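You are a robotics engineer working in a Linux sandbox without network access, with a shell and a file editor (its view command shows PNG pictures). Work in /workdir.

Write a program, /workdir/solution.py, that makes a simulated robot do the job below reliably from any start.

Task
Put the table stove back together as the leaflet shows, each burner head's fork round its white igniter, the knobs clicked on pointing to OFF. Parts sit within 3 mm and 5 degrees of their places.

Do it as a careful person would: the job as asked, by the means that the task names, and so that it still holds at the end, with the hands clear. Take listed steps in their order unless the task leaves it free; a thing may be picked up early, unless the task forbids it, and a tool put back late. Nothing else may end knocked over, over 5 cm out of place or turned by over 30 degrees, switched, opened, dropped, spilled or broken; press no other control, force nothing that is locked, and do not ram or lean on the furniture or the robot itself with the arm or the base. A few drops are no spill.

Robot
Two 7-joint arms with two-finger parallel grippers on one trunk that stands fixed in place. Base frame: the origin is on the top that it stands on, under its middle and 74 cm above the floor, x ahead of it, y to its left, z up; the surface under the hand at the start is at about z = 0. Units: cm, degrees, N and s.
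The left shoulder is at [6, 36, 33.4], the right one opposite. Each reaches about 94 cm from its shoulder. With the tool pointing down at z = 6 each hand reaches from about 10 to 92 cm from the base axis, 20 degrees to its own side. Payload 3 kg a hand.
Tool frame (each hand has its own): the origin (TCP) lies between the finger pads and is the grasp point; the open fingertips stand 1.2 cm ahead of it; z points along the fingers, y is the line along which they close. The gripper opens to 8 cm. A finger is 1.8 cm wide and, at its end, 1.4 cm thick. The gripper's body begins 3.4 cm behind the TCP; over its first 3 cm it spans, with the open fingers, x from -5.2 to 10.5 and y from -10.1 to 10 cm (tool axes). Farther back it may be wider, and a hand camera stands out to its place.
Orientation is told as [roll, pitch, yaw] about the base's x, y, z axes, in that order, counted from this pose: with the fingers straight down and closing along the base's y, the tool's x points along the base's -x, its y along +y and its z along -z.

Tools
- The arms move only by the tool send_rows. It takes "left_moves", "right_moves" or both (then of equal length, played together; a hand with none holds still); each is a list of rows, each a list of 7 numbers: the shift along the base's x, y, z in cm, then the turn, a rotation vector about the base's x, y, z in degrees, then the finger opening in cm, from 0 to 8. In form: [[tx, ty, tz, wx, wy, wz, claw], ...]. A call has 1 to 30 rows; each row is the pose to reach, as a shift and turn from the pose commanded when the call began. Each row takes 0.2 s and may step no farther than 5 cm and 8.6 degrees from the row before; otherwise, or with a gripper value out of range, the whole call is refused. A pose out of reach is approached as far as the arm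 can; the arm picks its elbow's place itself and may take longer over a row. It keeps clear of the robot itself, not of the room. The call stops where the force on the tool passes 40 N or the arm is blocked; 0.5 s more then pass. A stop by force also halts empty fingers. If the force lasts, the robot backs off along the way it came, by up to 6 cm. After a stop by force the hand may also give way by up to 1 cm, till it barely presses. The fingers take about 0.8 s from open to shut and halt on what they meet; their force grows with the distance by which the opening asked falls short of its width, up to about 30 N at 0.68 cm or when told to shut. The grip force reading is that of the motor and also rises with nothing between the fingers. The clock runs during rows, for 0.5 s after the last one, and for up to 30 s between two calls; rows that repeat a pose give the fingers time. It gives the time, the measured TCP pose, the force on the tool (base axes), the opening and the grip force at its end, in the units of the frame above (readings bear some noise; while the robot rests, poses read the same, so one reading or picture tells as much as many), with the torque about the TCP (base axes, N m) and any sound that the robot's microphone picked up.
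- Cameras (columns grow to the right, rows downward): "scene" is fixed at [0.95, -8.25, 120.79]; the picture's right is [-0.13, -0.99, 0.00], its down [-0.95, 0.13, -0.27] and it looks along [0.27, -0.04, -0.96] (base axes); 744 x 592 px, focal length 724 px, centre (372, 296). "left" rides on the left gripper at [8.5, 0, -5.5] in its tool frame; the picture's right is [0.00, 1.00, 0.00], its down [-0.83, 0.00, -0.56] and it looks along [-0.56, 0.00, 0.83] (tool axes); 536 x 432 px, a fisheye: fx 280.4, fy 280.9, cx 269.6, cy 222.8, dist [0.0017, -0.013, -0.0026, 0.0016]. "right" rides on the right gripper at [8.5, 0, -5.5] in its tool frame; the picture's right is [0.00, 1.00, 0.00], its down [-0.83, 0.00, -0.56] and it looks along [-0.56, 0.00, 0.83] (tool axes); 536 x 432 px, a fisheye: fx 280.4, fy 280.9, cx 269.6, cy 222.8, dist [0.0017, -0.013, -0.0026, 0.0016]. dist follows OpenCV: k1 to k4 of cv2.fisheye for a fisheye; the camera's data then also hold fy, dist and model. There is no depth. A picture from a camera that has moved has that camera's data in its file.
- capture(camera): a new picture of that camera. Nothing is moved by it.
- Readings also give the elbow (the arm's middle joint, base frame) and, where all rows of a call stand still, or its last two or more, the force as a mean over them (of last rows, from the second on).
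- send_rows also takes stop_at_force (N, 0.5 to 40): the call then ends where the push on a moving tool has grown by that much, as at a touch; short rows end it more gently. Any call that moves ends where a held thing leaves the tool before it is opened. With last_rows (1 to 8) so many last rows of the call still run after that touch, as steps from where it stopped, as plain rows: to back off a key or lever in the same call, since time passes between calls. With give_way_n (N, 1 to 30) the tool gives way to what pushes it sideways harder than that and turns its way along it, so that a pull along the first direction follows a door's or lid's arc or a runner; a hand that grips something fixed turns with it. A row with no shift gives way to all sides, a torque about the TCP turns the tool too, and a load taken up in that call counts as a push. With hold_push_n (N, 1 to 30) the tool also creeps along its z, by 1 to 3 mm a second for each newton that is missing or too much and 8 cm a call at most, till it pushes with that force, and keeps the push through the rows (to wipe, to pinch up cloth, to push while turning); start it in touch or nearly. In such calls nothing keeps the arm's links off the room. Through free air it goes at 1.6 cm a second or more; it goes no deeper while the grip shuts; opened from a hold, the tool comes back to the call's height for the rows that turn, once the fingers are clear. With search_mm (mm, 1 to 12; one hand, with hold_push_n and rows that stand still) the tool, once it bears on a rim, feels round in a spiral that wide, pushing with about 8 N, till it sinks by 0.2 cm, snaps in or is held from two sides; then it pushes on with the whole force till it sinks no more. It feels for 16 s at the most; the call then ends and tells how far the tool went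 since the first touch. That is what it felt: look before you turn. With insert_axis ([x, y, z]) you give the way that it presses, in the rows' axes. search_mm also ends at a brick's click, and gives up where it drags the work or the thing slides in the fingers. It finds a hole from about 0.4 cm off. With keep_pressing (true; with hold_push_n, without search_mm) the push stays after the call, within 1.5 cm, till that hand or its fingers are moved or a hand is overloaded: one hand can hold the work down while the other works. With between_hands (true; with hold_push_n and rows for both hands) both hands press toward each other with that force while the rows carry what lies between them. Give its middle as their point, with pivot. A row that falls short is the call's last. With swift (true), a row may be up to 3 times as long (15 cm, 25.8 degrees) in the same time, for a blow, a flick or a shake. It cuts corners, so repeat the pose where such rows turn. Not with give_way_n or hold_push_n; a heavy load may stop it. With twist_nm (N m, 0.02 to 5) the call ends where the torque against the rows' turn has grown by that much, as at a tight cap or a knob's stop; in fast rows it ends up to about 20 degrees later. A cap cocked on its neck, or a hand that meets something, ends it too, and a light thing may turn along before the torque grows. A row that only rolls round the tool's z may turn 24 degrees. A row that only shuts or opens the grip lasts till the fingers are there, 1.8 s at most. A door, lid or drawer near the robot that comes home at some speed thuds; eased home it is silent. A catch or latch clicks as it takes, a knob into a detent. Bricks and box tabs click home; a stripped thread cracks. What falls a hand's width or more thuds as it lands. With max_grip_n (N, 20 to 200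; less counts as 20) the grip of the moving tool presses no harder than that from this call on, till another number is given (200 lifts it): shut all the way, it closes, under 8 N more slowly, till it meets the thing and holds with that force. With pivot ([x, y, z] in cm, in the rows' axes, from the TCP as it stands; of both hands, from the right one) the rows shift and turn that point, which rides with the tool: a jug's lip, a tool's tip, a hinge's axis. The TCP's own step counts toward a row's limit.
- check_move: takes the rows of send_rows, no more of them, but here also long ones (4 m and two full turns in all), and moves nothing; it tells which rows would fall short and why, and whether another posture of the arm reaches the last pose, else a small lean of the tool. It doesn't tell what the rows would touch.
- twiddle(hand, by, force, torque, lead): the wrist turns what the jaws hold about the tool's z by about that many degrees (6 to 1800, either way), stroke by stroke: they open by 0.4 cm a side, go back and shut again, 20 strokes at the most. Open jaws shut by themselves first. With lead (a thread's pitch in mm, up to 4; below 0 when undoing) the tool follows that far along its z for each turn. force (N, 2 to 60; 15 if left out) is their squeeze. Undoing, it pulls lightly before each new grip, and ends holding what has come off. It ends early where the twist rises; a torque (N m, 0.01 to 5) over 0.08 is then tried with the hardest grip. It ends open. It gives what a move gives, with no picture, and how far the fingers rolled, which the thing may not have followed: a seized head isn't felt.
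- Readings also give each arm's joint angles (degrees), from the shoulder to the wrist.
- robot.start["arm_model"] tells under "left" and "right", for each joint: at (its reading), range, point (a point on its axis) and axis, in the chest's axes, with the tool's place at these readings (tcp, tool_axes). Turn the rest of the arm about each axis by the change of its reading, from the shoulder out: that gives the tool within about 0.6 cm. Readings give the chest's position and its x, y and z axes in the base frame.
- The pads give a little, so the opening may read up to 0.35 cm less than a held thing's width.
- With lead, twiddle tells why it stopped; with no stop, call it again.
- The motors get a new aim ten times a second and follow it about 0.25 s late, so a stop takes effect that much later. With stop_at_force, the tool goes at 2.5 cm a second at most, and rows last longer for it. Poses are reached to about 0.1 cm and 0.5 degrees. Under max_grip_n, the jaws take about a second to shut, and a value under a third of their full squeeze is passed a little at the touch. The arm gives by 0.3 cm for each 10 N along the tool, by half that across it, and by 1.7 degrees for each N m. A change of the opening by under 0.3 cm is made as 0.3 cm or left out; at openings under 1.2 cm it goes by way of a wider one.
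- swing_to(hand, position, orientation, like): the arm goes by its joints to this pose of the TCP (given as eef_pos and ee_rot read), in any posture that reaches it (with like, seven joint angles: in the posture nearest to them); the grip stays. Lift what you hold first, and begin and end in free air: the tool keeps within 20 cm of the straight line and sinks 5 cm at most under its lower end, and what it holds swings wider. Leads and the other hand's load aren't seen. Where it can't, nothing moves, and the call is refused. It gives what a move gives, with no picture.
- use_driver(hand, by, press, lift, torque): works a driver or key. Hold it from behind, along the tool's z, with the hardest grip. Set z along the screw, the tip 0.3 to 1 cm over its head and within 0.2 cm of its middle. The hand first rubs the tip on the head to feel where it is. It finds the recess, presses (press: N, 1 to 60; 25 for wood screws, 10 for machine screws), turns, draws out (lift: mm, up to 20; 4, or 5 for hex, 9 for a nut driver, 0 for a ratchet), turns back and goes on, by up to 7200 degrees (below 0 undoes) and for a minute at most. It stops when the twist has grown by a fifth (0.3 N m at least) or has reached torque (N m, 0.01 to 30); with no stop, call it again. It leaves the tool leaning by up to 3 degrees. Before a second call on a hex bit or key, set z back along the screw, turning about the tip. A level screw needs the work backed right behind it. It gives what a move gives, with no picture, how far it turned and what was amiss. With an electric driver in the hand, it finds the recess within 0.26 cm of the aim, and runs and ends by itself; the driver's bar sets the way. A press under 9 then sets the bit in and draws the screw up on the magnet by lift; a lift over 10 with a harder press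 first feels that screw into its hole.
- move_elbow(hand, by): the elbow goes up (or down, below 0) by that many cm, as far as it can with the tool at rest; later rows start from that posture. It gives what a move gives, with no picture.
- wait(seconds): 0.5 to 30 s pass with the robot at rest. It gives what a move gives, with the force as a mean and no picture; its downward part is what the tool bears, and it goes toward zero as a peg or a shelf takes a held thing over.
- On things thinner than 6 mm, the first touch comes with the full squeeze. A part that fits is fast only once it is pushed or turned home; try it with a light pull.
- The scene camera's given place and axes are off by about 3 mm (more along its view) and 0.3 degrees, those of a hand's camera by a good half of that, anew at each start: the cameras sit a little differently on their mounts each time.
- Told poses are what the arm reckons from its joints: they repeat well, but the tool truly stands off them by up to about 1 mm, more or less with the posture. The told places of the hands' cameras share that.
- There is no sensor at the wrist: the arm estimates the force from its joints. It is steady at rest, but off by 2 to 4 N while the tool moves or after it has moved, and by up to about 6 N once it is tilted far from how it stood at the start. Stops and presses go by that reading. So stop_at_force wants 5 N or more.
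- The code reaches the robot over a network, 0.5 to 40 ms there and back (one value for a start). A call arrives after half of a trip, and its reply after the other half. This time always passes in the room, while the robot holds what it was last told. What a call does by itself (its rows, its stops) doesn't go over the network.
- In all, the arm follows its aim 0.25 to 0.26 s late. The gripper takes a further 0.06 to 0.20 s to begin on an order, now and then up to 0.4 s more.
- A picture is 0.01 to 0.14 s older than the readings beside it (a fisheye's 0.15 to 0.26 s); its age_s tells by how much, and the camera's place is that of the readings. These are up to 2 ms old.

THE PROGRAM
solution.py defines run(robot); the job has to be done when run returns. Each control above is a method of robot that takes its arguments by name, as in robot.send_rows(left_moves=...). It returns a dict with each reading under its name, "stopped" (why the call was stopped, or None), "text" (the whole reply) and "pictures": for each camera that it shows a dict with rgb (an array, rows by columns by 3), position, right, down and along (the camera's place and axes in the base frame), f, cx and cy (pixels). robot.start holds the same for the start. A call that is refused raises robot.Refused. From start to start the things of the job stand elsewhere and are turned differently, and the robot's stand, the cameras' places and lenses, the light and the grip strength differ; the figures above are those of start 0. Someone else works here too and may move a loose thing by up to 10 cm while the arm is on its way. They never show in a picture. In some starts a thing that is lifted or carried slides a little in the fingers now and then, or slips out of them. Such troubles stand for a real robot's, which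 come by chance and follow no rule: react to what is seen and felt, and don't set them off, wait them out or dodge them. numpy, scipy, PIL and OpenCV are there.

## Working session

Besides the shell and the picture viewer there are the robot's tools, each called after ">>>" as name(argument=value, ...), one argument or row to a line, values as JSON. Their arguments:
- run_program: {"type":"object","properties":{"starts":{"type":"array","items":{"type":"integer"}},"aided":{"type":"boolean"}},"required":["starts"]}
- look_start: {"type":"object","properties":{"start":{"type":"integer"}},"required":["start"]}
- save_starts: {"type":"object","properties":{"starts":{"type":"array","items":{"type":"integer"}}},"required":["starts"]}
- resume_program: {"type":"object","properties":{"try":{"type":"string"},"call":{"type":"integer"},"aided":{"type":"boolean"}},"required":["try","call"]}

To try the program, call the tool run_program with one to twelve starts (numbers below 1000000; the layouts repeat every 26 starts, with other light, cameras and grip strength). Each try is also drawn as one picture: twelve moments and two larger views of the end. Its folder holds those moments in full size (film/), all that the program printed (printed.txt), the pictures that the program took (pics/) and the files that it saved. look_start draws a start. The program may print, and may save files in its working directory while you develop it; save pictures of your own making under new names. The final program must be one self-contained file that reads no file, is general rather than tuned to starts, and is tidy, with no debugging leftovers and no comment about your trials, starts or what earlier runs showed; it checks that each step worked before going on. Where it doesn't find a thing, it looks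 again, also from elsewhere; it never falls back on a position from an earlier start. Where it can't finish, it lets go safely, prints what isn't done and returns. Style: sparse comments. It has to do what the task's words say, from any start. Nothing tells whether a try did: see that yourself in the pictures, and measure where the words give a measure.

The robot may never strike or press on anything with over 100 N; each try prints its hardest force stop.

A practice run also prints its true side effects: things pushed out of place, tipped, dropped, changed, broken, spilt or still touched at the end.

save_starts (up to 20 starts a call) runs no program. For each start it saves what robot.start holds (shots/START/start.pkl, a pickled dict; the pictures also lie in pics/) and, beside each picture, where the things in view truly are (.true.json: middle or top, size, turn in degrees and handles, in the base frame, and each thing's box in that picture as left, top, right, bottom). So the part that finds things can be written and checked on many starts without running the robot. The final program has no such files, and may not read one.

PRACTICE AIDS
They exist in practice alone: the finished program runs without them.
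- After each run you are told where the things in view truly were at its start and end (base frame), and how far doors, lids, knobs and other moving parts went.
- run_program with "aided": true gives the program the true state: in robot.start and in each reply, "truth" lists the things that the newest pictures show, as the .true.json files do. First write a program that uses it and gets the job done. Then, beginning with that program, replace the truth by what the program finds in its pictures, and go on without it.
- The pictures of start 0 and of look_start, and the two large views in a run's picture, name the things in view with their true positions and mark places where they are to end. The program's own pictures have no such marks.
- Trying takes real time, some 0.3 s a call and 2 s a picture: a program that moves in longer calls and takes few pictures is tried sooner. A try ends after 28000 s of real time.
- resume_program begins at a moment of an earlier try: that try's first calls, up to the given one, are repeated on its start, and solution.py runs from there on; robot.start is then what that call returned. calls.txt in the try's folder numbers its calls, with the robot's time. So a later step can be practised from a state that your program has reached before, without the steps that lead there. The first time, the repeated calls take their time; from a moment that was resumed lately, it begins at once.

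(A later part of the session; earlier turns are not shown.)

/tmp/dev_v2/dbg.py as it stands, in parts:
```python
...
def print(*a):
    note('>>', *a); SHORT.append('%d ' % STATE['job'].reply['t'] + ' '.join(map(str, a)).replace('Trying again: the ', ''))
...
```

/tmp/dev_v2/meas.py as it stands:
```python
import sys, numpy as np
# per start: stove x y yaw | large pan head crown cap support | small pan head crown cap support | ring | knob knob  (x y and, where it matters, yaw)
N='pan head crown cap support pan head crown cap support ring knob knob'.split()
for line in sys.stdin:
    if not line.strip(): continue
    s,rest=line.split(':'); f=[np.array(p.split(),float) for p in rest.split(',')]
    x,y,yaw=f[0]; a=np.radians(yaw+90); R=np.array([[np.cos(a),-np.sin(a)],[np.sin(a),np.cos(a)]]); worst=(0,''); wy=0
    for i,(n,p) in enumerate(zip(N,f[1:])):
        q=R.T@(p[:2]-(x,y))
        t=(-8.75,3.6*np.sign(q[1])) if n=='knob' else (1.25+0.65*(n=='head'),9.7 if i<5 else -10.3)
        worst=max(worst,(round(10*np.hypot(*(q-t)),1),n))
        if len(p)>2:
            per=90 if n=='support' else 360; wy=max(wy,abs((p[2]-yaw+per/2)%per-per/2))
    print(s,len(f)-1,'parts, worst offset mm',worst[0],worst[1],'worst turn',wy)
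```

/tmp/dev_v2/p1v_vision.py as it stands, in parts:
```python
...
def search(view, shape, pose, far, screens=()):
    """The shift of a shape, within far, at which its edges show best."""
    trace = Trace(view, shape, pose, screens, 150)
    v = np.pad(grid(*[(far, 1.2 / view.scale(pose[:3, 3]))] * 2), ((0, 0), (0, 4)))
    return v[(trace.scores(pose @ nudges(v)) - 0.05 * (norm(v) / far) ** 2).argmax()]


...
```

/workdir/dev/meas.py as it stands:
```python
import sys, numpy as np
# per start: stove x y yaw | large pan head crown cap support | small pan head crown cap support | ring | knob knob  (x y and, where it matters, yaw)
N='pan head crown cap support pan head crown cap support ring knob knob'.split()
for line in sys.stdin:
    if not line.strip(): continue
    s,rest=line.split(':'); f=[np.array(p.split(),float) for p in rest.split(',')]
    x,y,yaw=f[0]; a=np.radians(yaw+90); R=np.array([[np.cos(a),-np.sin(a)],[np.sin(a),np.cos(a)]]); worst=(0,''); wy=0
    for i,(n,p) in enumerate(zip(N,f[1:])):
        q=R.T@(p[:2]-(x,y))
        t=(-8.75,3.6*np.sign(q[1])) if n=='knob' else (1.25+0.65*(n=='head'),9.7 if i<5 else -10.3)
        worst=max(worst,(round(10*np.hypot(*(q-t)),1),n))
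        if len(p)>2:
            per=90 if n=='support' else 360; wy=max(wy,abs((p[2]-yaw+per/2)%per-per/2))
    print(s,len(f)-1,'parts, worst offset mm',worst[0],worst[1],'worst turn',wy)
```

>>> run_program(
  starts=[1045,1046,1047,1048,1049,1050,1051,1052,1053,1054,1055,1056],
)

```text
start 1045: the program ran to its end; ended at 701 s after 447 calls; force stops 0; side effects: none; picture: runs/040_start1045/film.png
truly, at the start (base frame, cm): table stove middle [43.6, 2.6, 4.0], turned -90.0 degrees; large drip pan middle [21.0, 33.7, 0.7], turned -158.0 degrees; large burner head middle [16.8, 49.9, 0.9], turned 90.0 degrees; large flame crown middle [25.2, -20.2, 0.6], turned 157.0 degrees; large burner cap middle [35.6, 46.5, 0.7], turned 165.0 degrees; large pan support middle [43.6, 32.2, 2.6], turned -99.0 degrees; small drip pan middle [22.0, -34.2, 0.7], turned 61.0 degrees; small burner head middle [21.3, -48.0, 0.9], turned 53.0 degrees; small flame crown middle [22.8, -5.3, 0.6], turned 53.0 degrees; small burner cap middle [47.1, -50.1, 0.7], turned 161.0 degrees; small pan support middle [46.1, -28.5, 2.6], turned -101.0 degrees; coffee pot ring middle [24.3, 7.9, 0.6], turned -139.0 degrees; gas knob middle [20.2, 20.6, 1.4], turned -91.0 degrees; gas knob middle [25.5, -11.6, 1.4], turned -180.0 degrees; leaflet middle [67.4, 2.0, 13.3], turned -90.0 degrees
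truly, at the end (base frame, cm): table stove middle [43.6, 2.6, 4.0], turned -90.0 degrees; large drip pan middle [44.9, 12.2, 6.7], turned -89.0 degrees; large burner head middle [45.5, 12.2, 7.2], turned -90.0 degrees; large flame crown middle [45.0, 12.2, 8.2], turned -113.0 degrees; large burner cap middle [45.0, 12.2, 8.9], turned 75.0 degrees; large pan support middle [44.9, 12.3, 8.6], turned 0.0 degrees; small drip pan middle [44.8, -7.8, 6.7], turned -90.0 degrees; small burner head middle [45.6, -7.8, 7.2], turned -90.0 degrees; small flame crown middle [45.0, -7.8, 8.2], turned 69.0 degrees; small burner cap middle [45.0, -7.7, 8.9], turned -169.0 degrees; small pan support middle [45.0, -7.7, 8.6], turned -90.0 degrees; coffee pot ring middle [44.9, -7.8, 11.1], turned -154.0 degrees; gas knob middle [34.9, 6.1, 7.5], turned -90.0 degrees; gas knob middle [34.9, -1.1, 7.5], turned -90.0 degrees
Trying again: the small burner head has to be taken another way.
The stove is together.

start 1046: the program ran to its end; ended at 626 s after 428 calls; force stops 0; side effects: none; picture: runs/040_start1046/film.png
truly, at the start (base frame, cm): table stove middle [41.9, 2.7, 4.0], turned -93.0 degrees; large drip pan middle [29.0, 32.5, 0.7], turned -160.0 degrees; large burner head middle [31.6, 50.7, 0.9], turned -58.0 degrees; large flame crown middle [14.4, -8.3, 0.6], turned 76.0 degrees; large burner cap middle [49.7, 46.7, 0.7], turned -91.0 degrees; large pan support middle [46.9, 32.5, 2.6], turned -90.0 degrees; small drip pan middle [10.0, -19.5, 0.7], turned -176.0 degrees; small burner head middle [36.7, -44.5, 0.9], turned 126.0 degrees; small flame crown middle [22.5, 16.6, 0.6], turned 51.0 degrees; small burner cap middle [40.6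, -27.9, 0.7], turned 31.0 degrees; small pan support middle [60.9, -28.7, 2.6], turned -97.0 degrees; coffee pot ring middle [12.5, 2.7, 0.6], turned -27.0 degrees; gas knob middle [25.0, -1.8, 1.4], turned 73.0 degrees; gas knob middle [25.5, -20.7, 1.4], turned -79.0 degrees; leaflet middle [66.1, 1.9, 13.3], turned -90.0 degrees
truly, at the end (base frame, cm): table stove middle [41.9, 2.7, 4.0], turned -93.0 degrees; large drip pan middle [43.6, 12.2, 6.7], turned -94.0 degrees; large burner head middle [44.4, 12.2, 7.2], turned -94.0 degrees; large flame crown middle [43.8, 12.2, 8.2], turned -62.0 degrees; large burner cap middle [43.9, 12.2, 8.9], turned 162.0 degrees; large pan support middle [43.9, 12.2, 8.6], turned -93.0 degrees; small drip pan middle [42.6, -7.7, 6.7], turned -94.0 degrees; small burner head middle [43.3, -7.7, 7.2], turned -93.0 degrees; small flame crown middle [42.7, -7.7, 8.2], turned 33.0 degrees; small burner cap middle [42.8, -7.7, 8.9], turned 44.0 degrees; small pan support middle [42.6, -7.7, 8.6], turned 87.0 degrees; coffee pot ring middle [42.7, -7.6, 11.1], turned -60.0 degrees; gas knob middle [33.0, -0.5, 7.5], turned -93.0 degrees; gas knob middle [33.4, 6.7, 7.5], turned -93.0 degrees
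The stove is together.

start 1047: the program ran to its end; ended at 617 s after 406 calls; force stops 0; side effects: none; picture: runs/040_start1047/film.png
truly, at the start (base frame, cm): table stove middle [44.0, 3.5, 4.0], turned -90.0 degrees; large drip pan middle [21.7, 37.6, 0.7], turned 55.0 degrees; large burner head middle [42.8, 50.8, 0.9], turned 126.0 degrees; large flame crown middle [23.0, -3.3, 0.6], turned 4.0 degrees; large burner cap middle [64.3, 39.9, 0.7], turned 170.0 degrees; large pan support middle [46.5, 32.5, 2.6], turned -90.0 degrees; small drip pan middle [20.4, -30.9, 0.7], turned 145.0 degrees; small burner head middle [30.7, -46.6, 0.9], turned 109.0 degrees; small flame crown middle [25.3, 8.7, 0.6], turned 82.0 degrees; small burner cap middle [46.4, -46.9, 0.7], turned 17.0 degrees; small pan support middle [51.4, -32.9, 2.6], turned 11.0 degrees; coffee pot ring middle [10.4, 1.3, 0.6], turned 89.0 degrees; gas knob middle [18.8, 20.9, 1.4], turned 18.0 degrees; gas knob middle [23.0, -11.8, 1.4], turned 177.0 degrees; leaflet middle [67.4, 2.0, 13.3], turned -90.0 degrees
truly, at the end (base frame, cm): table stove middle [44.0, 3.5, 4.0], turned -90.0 degrees; large drip pan middle [45.4, 13.2, 6.7], turned -90.0 degrees; large burner head middle [45.9, 13.1, 7.2], turned -89.0 degrees; large flame crown middle [45.2, 13.1, 8.2], turned 4.0 degrees; large burner cap middle [45.2, 13.1, 8.9], turned 155.0 degrees; large pan support middle [45.3, 13.2, 8.6], turned 0.0 degrees; small drip pan middle [45.4, -6.9, 6.7], turned -89.0 degrees; small burner head middle [46.0, -6.8, 7.2], turned -90.0 degrees; small flame crown middle [45.4, -6.8, 8.2], turned 67.0 degrees; small burner cap middle [45.3, -6.8, 8.9], turned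 18.0 degrees; small pan support middle [45.4, -6.8, 8.6], turned 0.0 degrees; coffee pot ring middle [45.6, -6.8, 11.1], turned 59.0 degrees; gas knob middle [35.3, -0.2, 7.5], turned -89.0 degrees; gas knob middle [35.3, 7.0, 7.5], turned -90.0 degrees
The stove is together.

start 1048: the program ran to its end; ended at 795 s after 516 calls; force stops 0; side effects: none; picture: runs/040_start1048/film.png
truly, at the start (base frame, cm): table stove middle [43.7, -9.3, 4.0], turned -90.0 degrees; large drip pan middle [9.7, 21.0, 0.7], turned 14.0 degrees; large burner head middle [28.6, 44.2, 0.9], turned 91.0 degrees; large flame crown middle [25.3, -6.0, 0.6], turned -29.0 degrees; large burner cap middle [55.1, 40.9, 0.7], turned -23.0 degrees; large pan support middle [43.3, 21.3, 2.6], turned -67.0 degrees; small drip pan middle [22.7, -39.6, 0.7], turned -69.0 degrees; small burner head middle [37.4, -38.4, 0.9], turned -19.0 degrees; small flame crown middle [8.8, -11.3, 0.6], turned -58.0 degrees; small burner cap middle [48.7, -51.6, 0.7], turned -166.0 degrees; small pan support middle [48.6, -40.9, 2.6], turned 1.0 degrees; coffee pot ring middle [23.2, 7.4, 0.6], turned 102.0 degrees; gas knob middle [17.4, -4.4, 1.4], turned 76.0 degrees; gas knob middle [11.1, -18.3, 1.4], turned 133.0 degrees; leaflet middle [67.4, -8.0, 13.3], turned -90.0 degrees
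truly, at the end (base frame, cm): table stove middle [43.7, -9.3, 4.0], turned -90.0 degrees; large drip pan middle [45.0, 0.5, 6.7], turned -90.0 degrees; large burner head middle [45.6, 0.4, 7.2], turned -89.0 degrees; large flame crown middle [45.0, 0.4, 8.2], turned -11.0 degrees; large burner cap middle [45.0, 0.4, 8.9], turned -86.0 degrees; large pan support middle [45.0, 0.4, 8.6], turned 180.0 degrees; small drip pan middle [45.1, -19.6, 6.7], turned -90.0 degrees; small burner head middle [45.6, -19.6, 7.2], turned -90.0 degrees; small flame crown middle [44.9, -19.5, 8.2], turned 48.0 degrees; small burner cap middle [44.9, -19.5, 8.9], turned -61.0 degrees; small pan support middle [45.0, -19.5, 8.6], turned 90.0 degrees; coffee pot ring middle [45.0, -19.6, 11.1], turned -106.0 degrees; gas knob middle [35.0, -12.9, 7.5], turned -90.0 degrees; gas knob middle [34.9, -5.7, 7.5], turned -89.0 degrees
Trying again: the small drip pan is no longer where it was.
Trying again: the small flame crown does not go home.
The stove is together.

start 1049: the program ran to its end; ended at 665 s after 426 calls; force stops 0; side effects: none; picture: runs/040_start1049/film.png
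truly, at the start (base frame, cm): table stove middle [36.5, 4.0, 4.0], turned -90.0 degrees; large drip pan middle [17.3, 52.5, 0.7], turned -54.0 degrees; large burner head middle [38.4, 57.0, 0.9], turned -176.0 degrees; large flame crown middle [18.3, -6.8, 0.6], turned 65.0 degrees; large burner cap middle [55.7, 42.6, 0.7], turned -70.0 degrees; large pan support middle [41.7, 36.5, 2.6], turned -92.0 degrees; small drip pan middle [28.4, -23.8, 0.7], turned -162.0 degrees; small burner head middle [32.8, -38.2, 0.9], turned 36.0 degrees; small flame crown middle [19.9, 9.0, 0.6], turned -147.0 degrees; small burner cap middle [44.9, -39.4, 0.7], turned 98.0 degrees; small pan support middle [47.9, -26.4, 2.6], turned -74.0 degrees; coffee pot ring middle [19.0, 26.8, 0.6], turned 82.0 degrees; gas knob middle [7.6, 17.5, 1.4], turned 90.0 degrees; gas knob middle [17.2, 19.2, 1.4], turned -84.0 degrees; leaflet middle [59.7, 4.7, 13.3], turned -90.0 degrees
truly, at the end (base frame, cm): table stove middle [36.5, 4.0, 4.0], turned -90.0 degrees; large drip pan middle [37.7, 13.8, 6.7], turned -90.0 degrees; large burner head middle [38.3, 13.6, 7.2], turned -90.0 degrees; large flame crown middle [37.7, 13.6, 8.2], turned -40.0 degrees; large burner cap middle [37.7, 13.7, 8.9], turned -85.0 degrees; large pan support middle [37.7, 13.7, 8.6], turned 90.0 degrees; small drip pan middle [37.8, -6.3, 6.7], turned -90.0 degrees; small burner head middle [38.5, -6.3, 7.2], turned -90.0 degrees; small flame crown middle [37.9, -6.2, 8.2], turned 109.0 degrees; small burner cap middle [37.8, -6.2, 8.9], turned 173.0 degrees; small pan support middle [37.9, -6.3, 8.6], turned 0.0 degrees; coffee pot ring middle [38.0, -6.3, 11.1], turned 82.0 degrees; gas knob middle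 [27.8, 0.4, 7.5], turned -90.0 degrees; gas knob middle [27.7, 7.6, 7.5], turned -90.0 degrees
Trying again: the gas knob has to be taken another way.
The stove is together.

start 1050: the program ran to its end; ended at 988 s after 558 calls; force stops 0; side effects: none; picture: runs/040_start1050/film.png
truly, at the start (base frame, cm): table stove middle [43.3, -18.8, 4.0], turned -87.0 degrees; large drip pan middle [26.8, 16.2, 0.7], turned 168.0 degrees; large burner head middle [36.1, 30.8, 0.9], turned 127.0 degrees; large flame crown middle [23.8, -12.4, 0.6], turned -67.0 degrees; large burner cap middle [39.5, 18.7, 0.7], turned -173.0 degrees; large pan support middle [53.9, 15.4, 2.6], turned -104.0 degrees; small drip pan middle [18.2, -57.8, 0.7], turned -178.0 degrees; small burner head middle [29.5, -66.3, 0.9], turned 162.0 degrees; small flame crown middle [14.3, -11.2, 0.6], turned 22.0 degrees; small burner cap middle [24.1, -44.3, 0.7], turned -80.0 degrees; small pan support middle [45.2, -49.8, 2.6], turned -84.0 degrees; coffee pot ring middle [22.5, -27.9, 0.6], turned 85.0 degrees; gas knob middle [20.1, -3.2, 1.4], turned 157.0 degrees; gas knob middle [30.5, -52.2, 1.4], turned 174.0 degrees; leaflet middle [67.4, -18.0, 13.3], turned -90.0 degrees
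truly, at the end (base frame, cm): table stove middle [43.3, -18.8, 4.0], turned -87.0 degrees; large drip pan middle [44.2, -9.1, 6.7], turned -87.0 degrees; large burner head middle [44.8, -9.0, 7.2], turned -87.0 degrees; large flame crown middle [44.1, -9.1, 8.2], turned -53.0 degrees; large burner cap middle [44.1, -9.0, 8.9], turned 100.0 degrees; large pan support middle [44.1, -9.1, 8.6], turned -87.0 degrees; small drip pan middle [45.1, -29.0, 6.7], turned -87.0 degrees; small burner head middle [45.7, -29.0, 7.2], turned -87.0 degrees; small flame crown middle [45.1, -29.1, 8.2], turned 133.0 degrees; small burner cap middle [45.0, -29.1, 8.9], turned -62.0 degrees; small pan support middle [45.2, -29.0, 8.6], turned -87.0 degrees; coffee pot ring middle [45.2, -29.0, 11.1], turned 138.0 degrees; gas knob middle [34.4, -15.6, 7.5], turned -87.0 degrees; gas knob middle [34.8, -22.8, 7.6], turned -87.0 degrees
Trying again: the large drip pan slipped out of the fingers.
Trying again: the large burner head is no longer where it was.
Trying again: the small burner head slipped out of the fingers.
Trying again: the large pan support slipped out of the fingers.
The stove is together.

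start 1051: the program ran to its end; ended at 790 s after 479 calls; force stops 0; side effects: none; picture: runs/040_start1051/film.png
truly, at the start (base frame, cm): table stove middle [42.2, 1.3, 4.0], turned -96.0 degrees; large drip pan middle [22.1, 42.5, 0.7], turned 152.0 degrees; large burner head middle [14.1, 18.8, 0.9], turned -89.0 degrees; large flame crown middle [13.1, -16.6, 0.6], turned 173.0 degrees; large burner cap middle [49.4, 48.1, 0.7], turned 91.0 degrees; large pan support middle [47.6, 32.9, 2.6], turned -86.0 degrees; small drip pan middle [22.5, -27.9, 0.7], turned -80.0 degrees; small burner head middle [30.1, -45.4, 0.9], turned 3.0 degrees; small flame crown middle [28.4, 28.5, 0.6], turned -171.0 degrees; small burner cap middle [33.4, -31.9, 0.7], turned -10.0 degrees; small pan support middle [48.0, -30.9, 2.6], turned -97.0 degrees; coffee pot ring middle [21.8, -8.5, 0.6], turned 72.0 degrees; gas knob middle [12.4, 0.0, 1.4], turned 163.0 degrees; gas knob middle [12.7, -9.2, 1.4], turned 78.0 degrees; leaflet middle [67.6, -0.4, 13.3], turned -90.0 degrees
truly, at the end (base frame, cm): table stove middle [42.2, 1.3, 4.0], turned -96.0 degrees; large drip pan middle [44.5, 10.7, 6.7], turned -96.0 degrees; large burner head middle [45.1, 10.7, 7.2], turned -97.0 degrees; large flame crown middle [44.5, 10.7, 8.2], turned -76.0 degrees; large burner cap middle [44.6, 10.8, 8.9], turned 28.0 degrees; large pan support middle [44.5, 10.8, 8.6], turned -96.0 degrees; small drip pan middle [42.3, -9.1, 6.7], turned -96.0 degrees; small burner head middle [43.0, -9.2, 7.2], turned -96.0 degrees; small flame crown middle [42.4, -9.2, 8.2], turned 138.0 degrees; small burner cap middle [42.5, -9.2, 8.9], turned 13.0 degrees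; small pan support middle [42.3, -9.1, 8.6], turned -6.0 degrees; coffee pot ring middle [42.3, -9.1, 11.1], turned 68.0 degrees; gas knob middle [33.1, -1.3, 7.5], turned -96.0 degrees; gas knob middle [33.8, 5.8, 7.5], turned -96.0 degrees
Trying again: the large drip pan is no longer where it was.
Trying again: the large burner cap slipped out of the fingers.
The stove is together.

start 1052: the program ran to its end; ended at 706 s after 435 calls; force stops 0; side effects: none; picture: runs/040_start1052/film.png
truly, at the start (base frame, cm): table stove middle [41.8, -8.0, 4.0], turned -90.0 degrees; large drip pan middle [18.8, 25.8, 0.7], turned 176.0 degrees; large burner head middle [36.0, 44.9, 0.9], turned 65.0 degrees; large flame crown middle [23.0, -18.7, 0.6], turned 102.0 degrees; large burner cap middle [47.6, 42.7, 0.7], turned -134.0 degrees; large pan support middle [54.9, 24.9, 2.6], turned -109.0 degrees; small drip pan middle [24.9, -36.6, 0.7], turned -39.0 degrees; small burner head middle [39.4, -41.6, 0.9], turned -180.0 degrees; small flame crown middle [8.6, -14.4, 0.6], turned -150.0 degrees; small burner cap middle [20.3, -56.3, 0.7], turned -74.0 degrees; small pan support middle [55.9, -58.8, 2.6], turned 91.0 degrees; coffee pot ring middle [17.9, 10.8, 0.6], turned 27.0 degrees; gas knob middle [41.4, 16.5, 1.4], turned -22.0 degrees; gas knob middle [16.1, -24.4, 1.4], turned 2.0 degrees; leaflet middle [66.1, -8.5, 13.3], turned -90.0 degrees
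truly, at the end (base frame, cm): table stove middle [41.7, -8.0, 4.0], turned -90.0 degrees; large drip pan middle [43.0, 1.7, 6.7], turned -90.0 degrees; large burner head middle [43.7, 1.7, 7.2], turned -90.0 degrees; large flame crown middle [43.1, 1.6, 8.2], turned 161.0 degrees; large burner cap middle [43.1, 1.6, 8.9], turned 166.0 degrees; large pan support middle [43.0, 1.7, 8.6], turned 180.0 degrees; small drip pan middle [43.0, -18.4, 6.7], turned -90.0 degrees; small burner head middle [43.6, -18.3, 7.2], turned -90.0 degrees; small flame crown middle [42.9, -18.3, 8.2], turned -75.0 degrees; small burner cap middle [42.9, -18.3, 8.9], turned -15.0 degrees; small pan support middle [43.0, -18.2, 8.6], turned -180.0 degrees; coffee pot ring middle [43.0, -18.3, 11.1], turned 27.0 degrees; gas knob middle [33.0, -11.6, 7.5], turned -90.0 degrees; gas knob middle [33.0, -4.4, 7.5], turned -90.0 degrees
Trying again: the gas knob has to be taken another way.
The stove is together.

start 1053: the program ran to its end; ended at 765 s after 475 calls; force stops 0; side effects: none; picture: runs/040_start1053/film.png
truly, at the start (base frame, cm): table stove middle [43.4, -6.6, 4.0], turned -87.0 degrees; large drip pan middle [15.5, 18.9, 0.7], turned -62.0 degrees; large burner head middle [27.3, 40.6, 0.9], turned -96.0 degrees; large flame crown middle [13.8, -8.9, 0.6], turned -104.0 degrees; large burner cap middle [53.1, 42.2, 0.7], turned -18.0 degrees; large pan support middle [43.5, 24.0, 2.6], turned -97.0 degrees; small drip pan middle [27.3, -33.2, 0.7], turned -1.0 degrees; small burner head middle [20.4, -46.3, 0.9], turned -176.0 degrees; small flame crown middle [22.4, 5.2, 0.6], turned -173.0 degrees; small burner cap middle [54.9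, -49.6, 0.7], turned -112.0 degrees; small pan support middle [42.9, -38.7, 2.6], turned -169.0 degrees; coffee pot ring middle [22.3, -12.8, 0.6], turned -1.0 degrees; gas knob middle [15.4, 1.3, 1.4], turned -140.0 degrees; gas knob middle [25.2, -21.2, 1.4], turned -170.0 degrees; leaflet middle [67.4, -8.0, 13.3], turned -90.0 degrees
truly, at the end (base frame, cm): table stove middle [43.4, -6.6, 4.0], turned -87.0 degrees; large drip pan middle [44.1, 3.2, 6.7], turned -87.0 degrees; large burner head middle [44.8, 3.2, 7.2], turned -87.0 degrees; large flame crown middle [44.2, 3.2, 8.2], turned -87.0 degrees; large burner cap middle [44.1, 3.2, 8.9], turned -60.0 degrees; large pan support middle [44.1, 3.1, 8.6], turned -177.0 degrees; small drip pan middle [45.1, -16.8, 6.7], turned -87.0 degrees; small burner head middle [45.8, -16.8, 7.2], turned -87.0 degrees; small flame crown middle [45.1, -16.8, 8.2], turned -35.0 degrees; small burner cap middle [45.0, -16.9, 8.9], turned -94.0 degrees; small pan support middle [45.2, -16.8, 8.6], turned 93.0 degrees; coffee pot ring middle [45.2, -16.8, 11.1], turned 28.0 degrees; gas knob middle [34.4, -3.4, 7.5], turned -87.0 degrees; gas knob middle [34.8, -10.6, 7.5], turned -87.0 degrees
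Trying again: the small drip pan slipped out of the fingers.
The stove is together.

start 1054: the program ran to its end; ended at 650 s after 434 calls; force stops 0; side effects: none; picture: runs/040_start1054/film.png
truly, at the start (base frame, cm): table stove middle [41.8, -7.8, 4.0], turned -91.0 degrees; large drip pan middle [30.2, 28.5, 0.7], turned -60.0 degrees; large burner head middle [37.2, 42.6, 0.9], turned 107.0 degrees; large flame crown middle [24.1, 10.7, 0.6], turned -158.0 degrees; large burner cap middle [47.1, 39.5, 0.7], turned -28.0 degrees; large pan support middle [49.4, 24.8, 2.6], turned -82.0 degrees; small drip pan middle [25.7, -38.1, 0.7], turned -162.0 degrees; small burner head middle [51.2, -35.4, 0.9], turned 106.0 degrees; small flame crown middle [6.8, -15.1, 0.6], turned -38.0 degrees; small burner cap middle [31.8, -50.9, 0.7], turned -165.0 degrees; small pan support middle [45.5, -53.6, 2.6], turned 91.0 degrees; coffee pot ring middle [16.7, -8.2, 0.6], turned 58.0 degrees; gas knob middle [26.0, -12.0, 1.4], turned -103.0 degrees; gas knob middle [52.0, -42.6, 1.4], turned 44.0 degrees; leaflet middle [67.0, -7.4, 13.3], turned -88.0 degrees
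truly, at the end (base frame, cm): table stove middle [41.8, -7.8, 4.0], turned -91.0 degrees; large drip pan middle [43.2, 1.9, 6.7], turned -91.0 degrees; large burner head middle [43.9, 1.8, 7.2], turned -90.0 degrees; large flame crown middle [43.2, 1.9, 8.2], turned -174.0 degrees; large burner cap middle [43.2, 1.9, 8.9], turned -119.0 degrees; large pan support middle [43.2, 1.8, 8.6], turned 179.0 degrees; small drip pan middle [42.8, -18.2, 6.7], turned -91.0 degrees; small burner head middle [43.4, -18.1, 7.2], turned -91.0 degrees; small flame crown middle [42.8, -18.1, 8.2], turned -54.0 degrees; small burner cap middle [42.7, -18.1, 8.9], turned -121.0 degrees; small pan support middle [42.8, -18.1, 8.6], turned 89.0 degrees; coffee pot ring middle [42.8, -18.2, 11.1], turned 133.0 degrees; gas knob middle [33.1, -4.0, 7.5], turned -91.0 degrees; gas knob middle [32.9, -11.2, 7.5], turned -91.0 degrees
The stove is together.

start 1055: the program ran to its end; ended at 849 s after 497 calls; force stops 0; side effects: none; picture: runs/040_start1055/film.png
truly, at the start (base frame, cm): table stove middle [43.8, 3.0, 4.0], turned -89.0 degrees; large drip pan middle [29.4, 37.4, 0.7], turned 58.0 degrees; large burner head middle [52.6, 51.5, 0.9], turned -112.0 degrees; large flame crown middle [18.7, -10.5, 0.6], turned 57.0 degrees; large pan support middle [55.3, 36.8, 2.6], turned -175.0 degrees; small drip pan middle [35.0, -32.6, 0.7], turned -176.0 degrees; small burner head middle [20.2, -51.2, 0.9], turned 115.0 degrees; small flame crown middle [7.7, 20.6, 0.6], turned 149.0 degrees; small burner cap middle [45.9, -41.2, 0.7], turned 32.0 degrees; small pan support middle [52.4, -27.5, 2.6], turned -95.0 degrees; coffee pot ring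 middle [21.0, 9.2, 0.6], turned -48.0 degrees; gas knob middle [13.2, 8.5, 1.4], turned -5.0 degrees; gas knob middle [26.1, -22.0, 1.4], turned -54.0 degrees; leaflet middle [67.4, 2.0, 13.3], turned -90.0 degrees
truly, at the end (base frame, cm): table stove middle [43.8, 3.0, 4.0], turned -89.0 degrees; large drip pan middle [44.9, 12.8, 6.7], turned -90.0 degrees; large burner head middle [45.5, 12.7, 7.2], turned -89.0 degrees; large flame crown middle [44.8, 12.7, 8.2], turned 57.0 degrees; large burner cap middle [44.9, 12.7, 8.9], turned -63.0 degrees; large pan support middle [45.0, 12.8, 8.6], turned 91.0 degrees; small drip pan middle [45.2, -7.4, 6.7], turned -89.0 degrees; small burner head middle [45.9, -7.3, 7.2], turned -90.0 degrees; small flame crown middle [45.2, -7.3, 8.2], turned 2.0 degrees; small burner cap middle [45.3, -7.3, 8.9], turned 168.0 degrees; small pan support middle [45.1, -7.4, 8.6], turned 1.0 degrees; coffee pot ring middle [45.2, -7.4, 11.1], turned -3.0 degrees; gas knob middle [35.0, 6.5, 7.5], turned -89.0 degrees; gas knob middle [35.1, -0.7, 7.5], turned -89.0 degrees
Trying again: the large drip pan slipped out of the fingers.
Trying again: the small flame crown slipped out of the fingers.
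The stove is together.

start 1056: the program ran to its end; ended at 598 s after 409 calls; force stops 0; side effects: none; picture: runs/040_start1056/film.png
truly, at the start (base frame, cm): table stove middle [44.1, 0.3, 4.0], turned -90.0 degrees; large drip pan middle [26.7, 38.1, 0.7], turned 37.0 degrees; large burner head middle [44.8, 45.6, 0.9], turned -20.0 degrees; large flame crown middle [26.4, -16.4, 0.6], turned 86.0 degrees; large burner cap middle [53.3, 48.7, 0.7], turned -93.0 degrees; large pan support middle [47.1, 29.1, 2.6], turned -86.0 degrees; small drip pan middle [23.0, -27.8, 0.7], turned -10.0 degrees; small burner head middle [52.9, -51.2, 0.9], turned 60.0 degrees; small flame crown middle [27.2, 23.1, 0.6], turned 155.0 degrees; small burner cap middle [47.3, -43.1, 0.7], turned 31.0 degrees; small pan support middle [45.5, -30.3, 2.6], turned -98.0 degrees; coffee pot ring middle [14.4, -1.0, 0.6], turned -154.0 degrees; gas knob middle [24.8, 1.1, 1.4], turned 171.0 degrees; gas knob middle [24.5, -5.7, 1.4], turned 92.0 degrees; leaflet middle [67.4, 3.6, 13.3], turned -89.0 degrees
truly, at the end (base frame, cm): table stove middle [44.1, 0.3, 4.0], turned -90.0 degrees; large drip pan middle [45.2, 10.0, 6.7], turned -90.0 degrees; large burner head middle [45.9, 9.9, 7.2], turned -90.0 degrees; large flame crown middle [45.3, 9.9, 8.2], turned 116.0 degrees; large burner cap middle [45.3, 9.9, 8.9], turned -154.0 degrees; large pan support middle [45.2, 10.0, 8.6], turned -179.0 degrees; small drip pan middle [45.4, -10.0, 6.7], turned -89.0 degrees; small burner head middle [46.1, -10.0, 7.2], turned -90.0 degrees; small flame crown middle [45.4, -10.0, 8.2], turned 125.0 degrees; small burner cap middle [45.4, -10.0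, 8.9], turned 138.0 degrees; small pan support middle [45.4, -10.0, 8.6], turned -89.0 degrees; coffee pot ring middle [45.4, -10.0, 11.1], turned -3.0 degrees; gas knob middle [35.4, -3.4, 7.5], turned -90.0 degrees; gas knob middle [35.3, 3.8, 7.5], turned -90.0 degrees
The stove is together.
```

```bash
cd /workdir; python3 dev/meas.py <<'E'
1045:43.6 2.6 -90,44.9 12.2 -89,45.5 12.2 -90,45.0 12.2,45.0 12.2,44.9 12.3 0,44.8 -7.8 -90,45.6 -7.8 -90,45.0 -7.8,45.0 -7.7,45.0 -7.7 -90,44.9 -7.8,34.9 6.1 -90,34.9 -1.1 -90
1046:41.9 2.7 -93,43.6 12.2 -94,44.4 12.2 -94,43.8 12.2,43.9 12.2,43.9 12.2 -93,42.6 -7.7 -94,43.3 -7.7 -93,42.7 -7.7,42.8 -7.7,42.6 -7.7 87,42.7 -7.6,33.0 -0.5 -93,33.4 6.7 -93
1047:44.0 3.5 -90,45.4 13.2 -90,45.9 13.1 -89,45.2 13.1,45.2 13.1,45.3 13.2 0,45.4 -6.9 -89,46.0 -6.8 -90,45.4 -6.8,45.3 -6.8,45.4 -6.8 0,45.6 -6.8,35.3 -0.2 -89,35.3 7.0 -90
1048:43.7 -9.3 -90,45.0 0.5 -90,45.6 0.4 -89,45.0 0.4,45.0 0.4,45.0 0.4 180,45.1 -19.6 -90,45.6 -19.6 -90,44.9 -19.5,44.9 -19.5,45.0 -19.5 90,45.0 -19.6,35.0 -12.9 -90,34.9 -5.7 -89
1049:36.5 4.0 -90,37.7 13.8 -90,38.3 13.6 -90,37.7 13.6,37.7 13.7,37.7 13.7 90,37.8 -6.3 -90,38.5 -6.3 -90,37.9 -6.2,37.8 -6.2,37.9 -6.3 0,38.0 -6.3,27.8 0.4 -90,27.7 7.6 -90
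1050:43.3 -18.8 -87,44.2 -9.1 -87,44.8 -9.0 -87,44.1 -9.1,44.1 -9.0,44.1 -9.1 -87,45.1 -29.0 -87,45.7 -29.0 -87,45.1 -29.1,45.0 -29.1,45.2 -29.0 -87,45.2 -29.0,34.4 -15.6 -87,34.8 -22.8 -87
1051:42.2 1.3 -96,44.5 10.7 -96,45.1 10.7 -97,44.5 10.7,44.6 10.8,44.5 10.8 -96,42.3 -9.1 -96,43.0 -9.2 -96,42.4 -9.2,42.5 -9.2,42.3 -9.1 -6,42.3 -9.1,33.1 -1.3 -96,33.8 5.8 -96
1052:41.7 -8.0 -90,43.0 1.7 -90,43.7 1.7 -90,43.1 1.6,43.1 1.6,43.0 1.7 180,43.0 -18.4 -90,43.6 -18.3 -90,42.9 -18.3,42.9 -18.3,43.0 -18.2 -180,43.0 -18.3,33.0 -11.6 -90,33.0 -4.4 -90
1053:43.4 -6.6 -87,44.1 3.2 -87,44.8 3.2 -87,44.2 3.2,44.1 3.2,44.1 3.1 -177,45.1 -16.8 -87,45.8 -16.8 -87,45.1 -16.8,45.0 -16.9,45.2 -16.8 93,45.2 -16.8,34.4 -3.4 -87,34.8 -10.6 -87
1054:41.8 -7.8 -91,43.2 1.9 -91,43.9 1.8 -90,43.2 1.9,43.2 1.9,43.2 1.8 179,42.8 -18.2 -91,43.4 -18.1 -91,42.8 -18.1,42.7 -18.1,42.8 -18.1 89,42.8 -18.2,33.1 -4.0 -91,32.9 -11.2 -91
1055:43.8 3.0 -89,44.9 12.8 -90,45.5 12.7 -89,44.8 12.7,44.9 12.7,45.0 12.8 91,45.2 -7.4 -89,45.9 -7.3 -90,45.2 -7.3,45.3 -7.3,45.1 -7.4 1,45.2 -7.4,35.0 6.5 -89,35.1 -0.7 -89
1056:44.1 0.3 -90,45.2 10.0 -90,45.9 9.9 -90,45.3 9.9,45.3 9.9,45.2 10.0 -179,45.4 -10.0 -89,46.1 -10.0 -90,45.4 -10.0,45.4 -10.0,45.4 -10.0 -89,45.4 -10.0,35.4 -3.4 -90,35.3 3.8 -90
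E
md5sum solution.py runs/040_start1050/solution.py; tail -45 runs/040_start1050/calls.txt | awk '{printf "%s %s %s | ", $1,$2,$4} NR%8==0{print ""}'; ls runs/040_start1050/pics | grep png | tail -14 | tr '\n' ' '
```

```text
1045 13 parts, worst offset mm 1.8 crown worst turn 1.0
1046 13 parts, worst offset mm 2.7 support worst turn 1.0
1047 13 parts, worst offset mm 3.5 ring worst turn 1.0
1048 13 parts, worst offset mm 1.5 pan worst turn 1.0
1049 13 parts, worst offset mm 2.5 ring worst turn 0
1050 13 parts, worst offset mm 1.7 pan worst turn 0
1051 13 parts, worst offset mm 1.8 cap worst turn 1.0
1052 13 parts, worst offset mm 1.8 crown worst turn 0
1053 13 parts, worst offset mm 2.0 cap worst turn 0
1054 13 parts, worst offset mm 1.7 cap worst turn 1.0
1055 13 parts, worst offset mm 1.8 support worst turn 1.0
1056 13 parts, worst offset mm 1.5 support worst turn 1.0
3fbb57e946072e530eced8f0bd50b254  solution.py
3fbb57e946072e530eced8f0bd50b254  runs/040_start1050/solution.py
514 924.0 send_rows | 515 925.0 wait | 516 925.0 capture | 517 926.1 send_rows | 518 928.7 send_rows | 519 930.1 send_rows | 520 934.9 send_rows | 521 936.2 send_rows | 
522 937.9 send_rows | 523 938.9 wait | 524 938.9 capture | 525 943.2 swing_to | 526 944.6 send_rows | 527 948.3 swing_to | 528 950.6 swing_to | 529 951.6 wait | 
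530 951.6 capture | 531 952.8 swing_to | 532 954.2 swing_to | 533 955.2 wait | 534 955.2 capture | 535 956.0 send_rows | 536 957.9 send_rows | 537 959.5 send_rows | 
538 961.4 send_rows | 539 962.8 swing_to | 540 963.8 wait | 541 963.8 capture | 542 967.1 swing_to | 543 969.0 swing_to | 544 970.2 swing_to | 545 971.4 swing_to | 
546 972.4 wait | 547 972.4 capture | 548 973.9 send_rows | 549 974.9 wait | 550 974.9 capture | 551 976.0 send_rows | 552 979.6 send_rows | 553 981.6 send_rows | 
554 983.0 send_rows | 555 984.7 send_rows | 556 985.7 wait | 557 985.7 capture | 558 988.2 swing_to | 529_left.png 535_left.png 541_left.png 547_left.png 554_left.png 558_left.png 561_left.png 569_left.png 575_right.png 579_right.png 586_right.png 593_right.png 596_right.png 603_right.png 
```

View /workdir/runs/040_start1050/film.png

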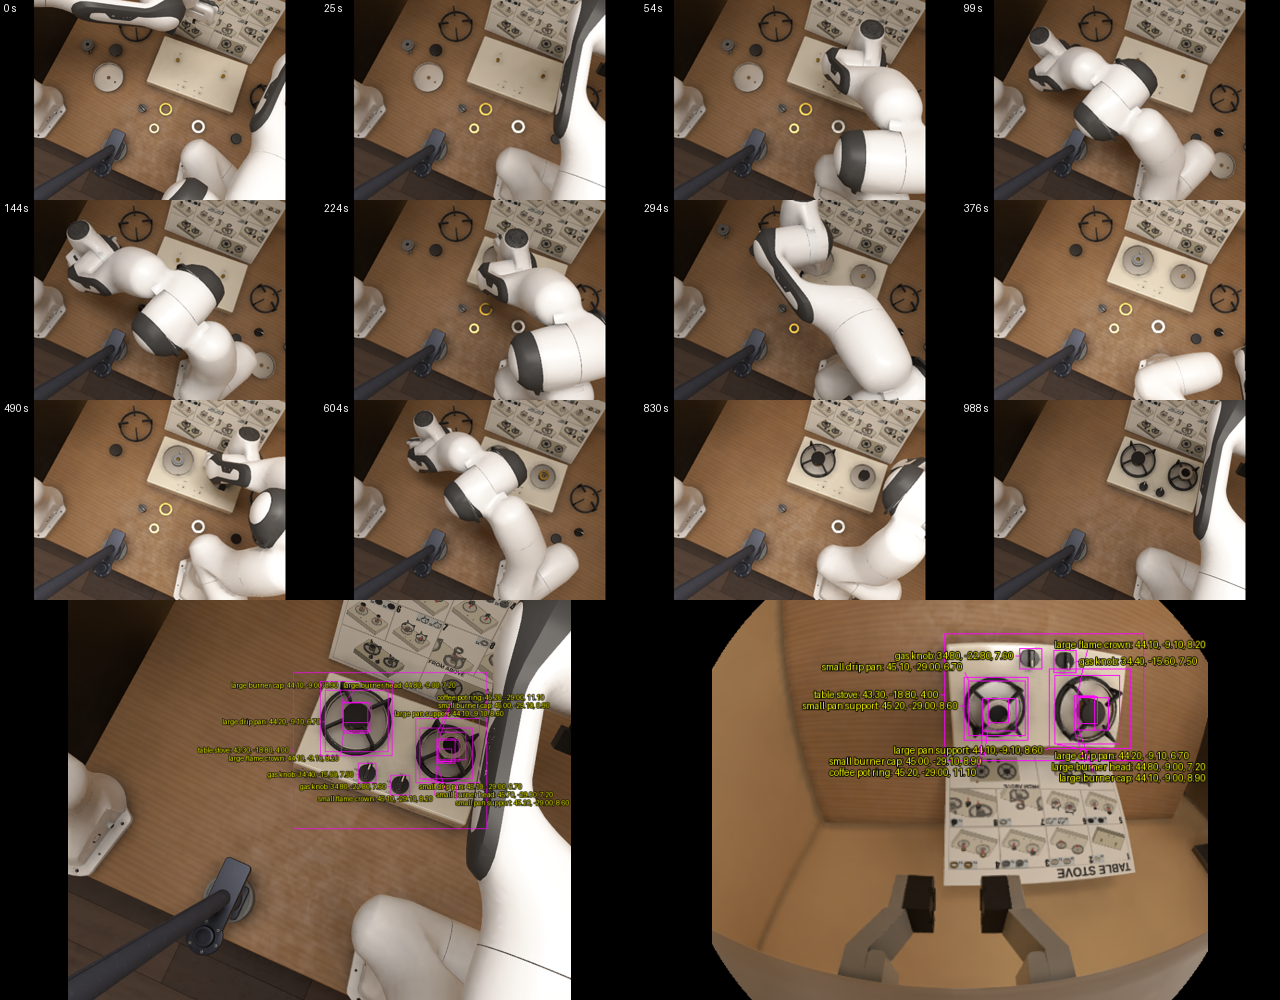

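```bash
cd /workdir; grep -A12 "PLAN coffee pot ring" runs/034_start20[2-4]/trace.txt | cut -c1-200 | sed 's/runs.034_start//; s/.trace.txt//' | grep -v "match\|locate"; python3 - <<'E'
import re,glob,collections,numpy as np
np.set_printoptions(precision=2,suppress=True,linewidth=220)
D=collections.defaultdict(list)
def V(s): return np.array(s.split(),float)
for f in sorted(glob.glob('/workdir/runs/*/trace.txt')):
    n=int(f.split('/')[3][:3])
    if n<22 or n in (27,28,39): continue
    ins=home=ver=None; side=None
    for l in open(f):
        m=re.search(r'PLAN .*\] (left|right) ',l)
        if m: side=m[1]
        m=re.search(r'inspect (.*?) (\d\.\d\d) err \[(.*?)\].*true \[(.*?)\]',l)
        if m: ins=V(m[3])[:2]; tin=V(m[4].replace(',',' '))[:2]
        m=re.search(r'home True \[(.*?)\]',l)
        if m: home=V(m[1])[:2]
        m=re.search(r'verify (.*?) (\d\.\d\d) err \[(.*?)\].*true \[(.*?)\]',l)
        if m: ver=V(m[3])[:2]; tv=V(m[4].replace(',',' '))[:2]
        m=re.search(r'FITTED (.*?) \[(.*?)\]',l)
        if m and ins is not None and ver is not None and home is not None: D[m[1]].append(np.concatenate([ins,home,ver,V(m[2])]))
print('cols: inhand err | home resid | verify err | seen offset (stove frame)')
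for k,v in D.items():
    a=np.array(v)*10; print('%-18s'%k,len(a),'mean',a.mean(0),'sd',a.std(0),'seen max %.1f'%np.hypot(*a[:,6:].T).max())
E
```

```text
202: 609.5 PLAN coffee pot ring [17.02  3.12  0.  ] right 345 [0.   0.   0.12] 0 cpu 1.6
202- 634.8   #82 inspect coffee pot ring 0.65 err [ 0.05 -0.03 -0.02] yaw 0.0 tilt 0.3/0 true [20.1, 3.1, 8.6] gap 5.5 n 1 col 1.00
202- 639.4   #83 inspect coffee pot ring 0.65 err [-0.02 -0.03 -0.01] yaw 0.0 tilt 0.4/0 true [35.7, -2.8, 17.6] gap 5.5 n 1 col 1.00
202- 639.4   #83 sight_stove 0.87 moved [-0.06 -0.04] -0.00
202- 639.4   #83 sight 0.67 moved [0.   0.05] -0.12
202- 642.1   #84 inspect coffee pot ring 0.69 err [ 0.05 -0.02  0.01] yaw 0.0 tilt 0.3/1 true [35.5, -2.8, 13.9] gap 5.5 n 1 col 1.00
202- 647.3      send_rows right [35.58 -2.76 11.85] F [2.8, 1.1, 2.4] gap 5.5 | the force on the tool changed by as much as was asked; the commanded p | []
202- 647.3   home True [ 0.05 -0.01 -0.01]
202- 651.3   #85 sight_stove 0.89 moved [-0.   -0.02] -0.02
202- 651.3   #85 verify coffee pot ring 0.72 err [-0.04  0.05  0.04] yaw 0.0 tilt 0.5/0 true [35.6, -2.8, 11.1] gap 6.38 n 1 col 1.00
202- 651.3 FITTED coffee pot ring [-0.02  0.11] 0.0
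--
203: 624.9 PLAN coffee pot ring [12.23 -8.86  0.  ] left 165 [0.   0.   0.12] 0 cpu 5.7
203- 653.3   #91 inspect coffee pot ring 0.80 err [ 0.   -0.05 -0.01] yaw 0.0 tilt 0.8/0 true [12.4, -8.8, 14.1] gap 5.36 n 1 col 1.00
203- 658.8   #92 inspect coffee pot ring 0.72 err [-0.01  0.   -0.04] yaw 0.0 tilt 0.3/1 true [45.1, -26.9, 17.6] gap 5.36 n 1 col 1.00
203- 658.8   #92 sight_stove 0.88 moved [-0.04 -0.03] 0.11
203- 658.8   #92 sight 0.63 moved [ 0.05 -0.  ] 0.21
203- 661.6   #93 inspect coffee pot ring 0.73 err [-0.02 -0.04  0.05] yaw 0.0 tilt 0.2/1 true [45.2, -26.8, 13.9] gap 5.36 n 1 col 1.00
203- 667.3      send_rows left [ 45.27 -26.92  11.86] F [1.6, 1.6, 0.6] gap 5.36 | the force on the tool changed by as much as was asked; the commanded p | []
203- 667.3   home True [ 0.08 -0.06  0.01]
203- 671.4   #94 sight_stove 0.90 moved [-0.04 -0.  ] 0.09
203- 671.4   #94 verify coffee pot ring 0.60 err [-0.14 -0.07 -0.03] yaw 0.0 tilt 1.6/0 true [45.2, -26.8, 11.1] gap 6.38 n 1 col 1.00
203- 671.4 FITTED coffee pot ring [-0.01  0.01] 0.0
--
204: 599.2 PLAN coffee pot ring [18.62 14.14  0.  ] right 135 [0.   0.   0.12] 0 cpu 3.1
204- 618.4   #82 inspect coffee pot ring 0.80 err [-0.01  0.01 -0.02] yaw 0.0 tilt 0.7/0 true [18.7, 14.1, 14.1] gap 5.48 n 1 col 1.00
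204- 622.8   #83 inspect coffee pot ring 0.79 err [ 0.05 -0.01  0.01] yaw 0.0 tilt 0.1/0 true [41.5, -10.2, 17.6] gap 5.45 n 1 col 1.00
204- 622.8   #83 sight_stove 0.93 moved [0.02 0.02] -0.01
204- 622.8   #83 sight 0.68 moved [ 0.05 -0.02] -0.07
204- 625.6   #84 inspect coffee pot ring 0.77 err [ 0.06 -0.02 -0.02] yaw 0.0 tilt 0.2/0 true [41.5, -10.2, 13.9] gap 5.45 n 1 col 1.00
204- 630.9      send_rows right [ 41.6  -10.12  11.85] F [0.7, 1.1, 1.9] gap 5.45 | the force on the tool changed by as much as was asked; the commanded p | []
204- 630.9   home True [0.02 0.06 0.03]
204- 634.9   #85 sight_stove 0.95 moved [ 0.01 -0.01] -0.00
204- 634.9   #85 verify coffee pot ring 0.75 err [ 0.02 -0.06  0.05] yaw 0.0 tilt 1.5/0 true [41.6, -10.1, 11.1] gap 6.45 n 1 col 1.00
204- 634.9 FITTED coffee pot ring [0.11 0.06] 0.0
cols: inhand err | home resid | verify err | seen offset (stove frame)
large drip pan     25 mean [0.2  0.04 0.41 0.42 0.15 0.02 0.17 0.32] sd [0.75 0.38 0.28 0.44 0.64 0.44 0.39 0.35] seen max 1.1
small drip pan     25 mean [ 0.   -0.22  0.27 -0.2  -0.02 -0.2   0.04 -0.09] sd [0.65 0.44 0.44 0.41 0.66 0.53 0.41 0.48] seen max 1.5
large burner head  25 mean [-0.15 -0.11  0.04 -0.09  0.43  0.02  0.33 -0.1 ] sd [0.49 0.42 0.87 0.46 0.37 0.5  0.4  0.46] seen max 1.3
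small burner head  25 mean [-0.2  -0.    0.04 -0.06  0.29 -0.07  0.35  0.07] sd [0.39 0.51 0.64 0.69 0.58 0.5  0.42 0.4 ] seen max 1.2
large flame crown  25 mean [ 0.08 -0.    0.47 -0.05 -0.2   0.06  0.13  0.15] sd [0.47 0.37 0.76 0.89 0.63 0.56 0.76 0.48] seen max 1.6
small flame crown  25 mean [ 0.14  0.21  0.29 -0.   -0.02 -0.16  0.35 -0.13] sd [0.54 0.6  0.95 0.73 0.4  0.49 0.48 0.66] seen max 1.5
large burner cap   25 mean [ 0.1   0.06  0.32 -0.15  0.05 -0.08  0.41 -0.1 ] sd [0.4  0.43 0.48 0.75 0.4  0.39 0.56 0.91] seen max 2.6
small burner cap   25 mean [ 0.03  0.07  0.4   0.09 -0.1  -0.1   0.28 -0.22] sd [0.64 0.48 0.9  0.93 0.46 0.44 0.5  0.73] seen max 1.7
large pan support  25 mean [0.02 0.04 0.05 0.17 0.09 0.04 0.15 0.16] sd [0.43 0.46 0.39 0.38 0.42 0.4  0.48 0.33] seen max 1.2
small pan support  25 mean [-0.12 -0.02  0.2   0.14  0.08 -0.03  0.29  0.17] sd [0.43 0.4  0.35 0.32 0.4  0.45 0.44 0.36] seen max 1.5
coffee pot ring    25 mean [-0.02  0.02  0.36 -0.14 -0.03 -0.04  0.52  0.02] sd [0.59 0.44 0.27 0.36 0.66 0.47 0.55 0.49] seen max 1.9
gas knob           50 mean [-0.31  0.06 -0.66  0.04  0.    0.04 -0.51 -0.02] sd [0.59 0.4  0.95 0.42 0.45 0.42 0.7  0.29] seen max 1.6
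```

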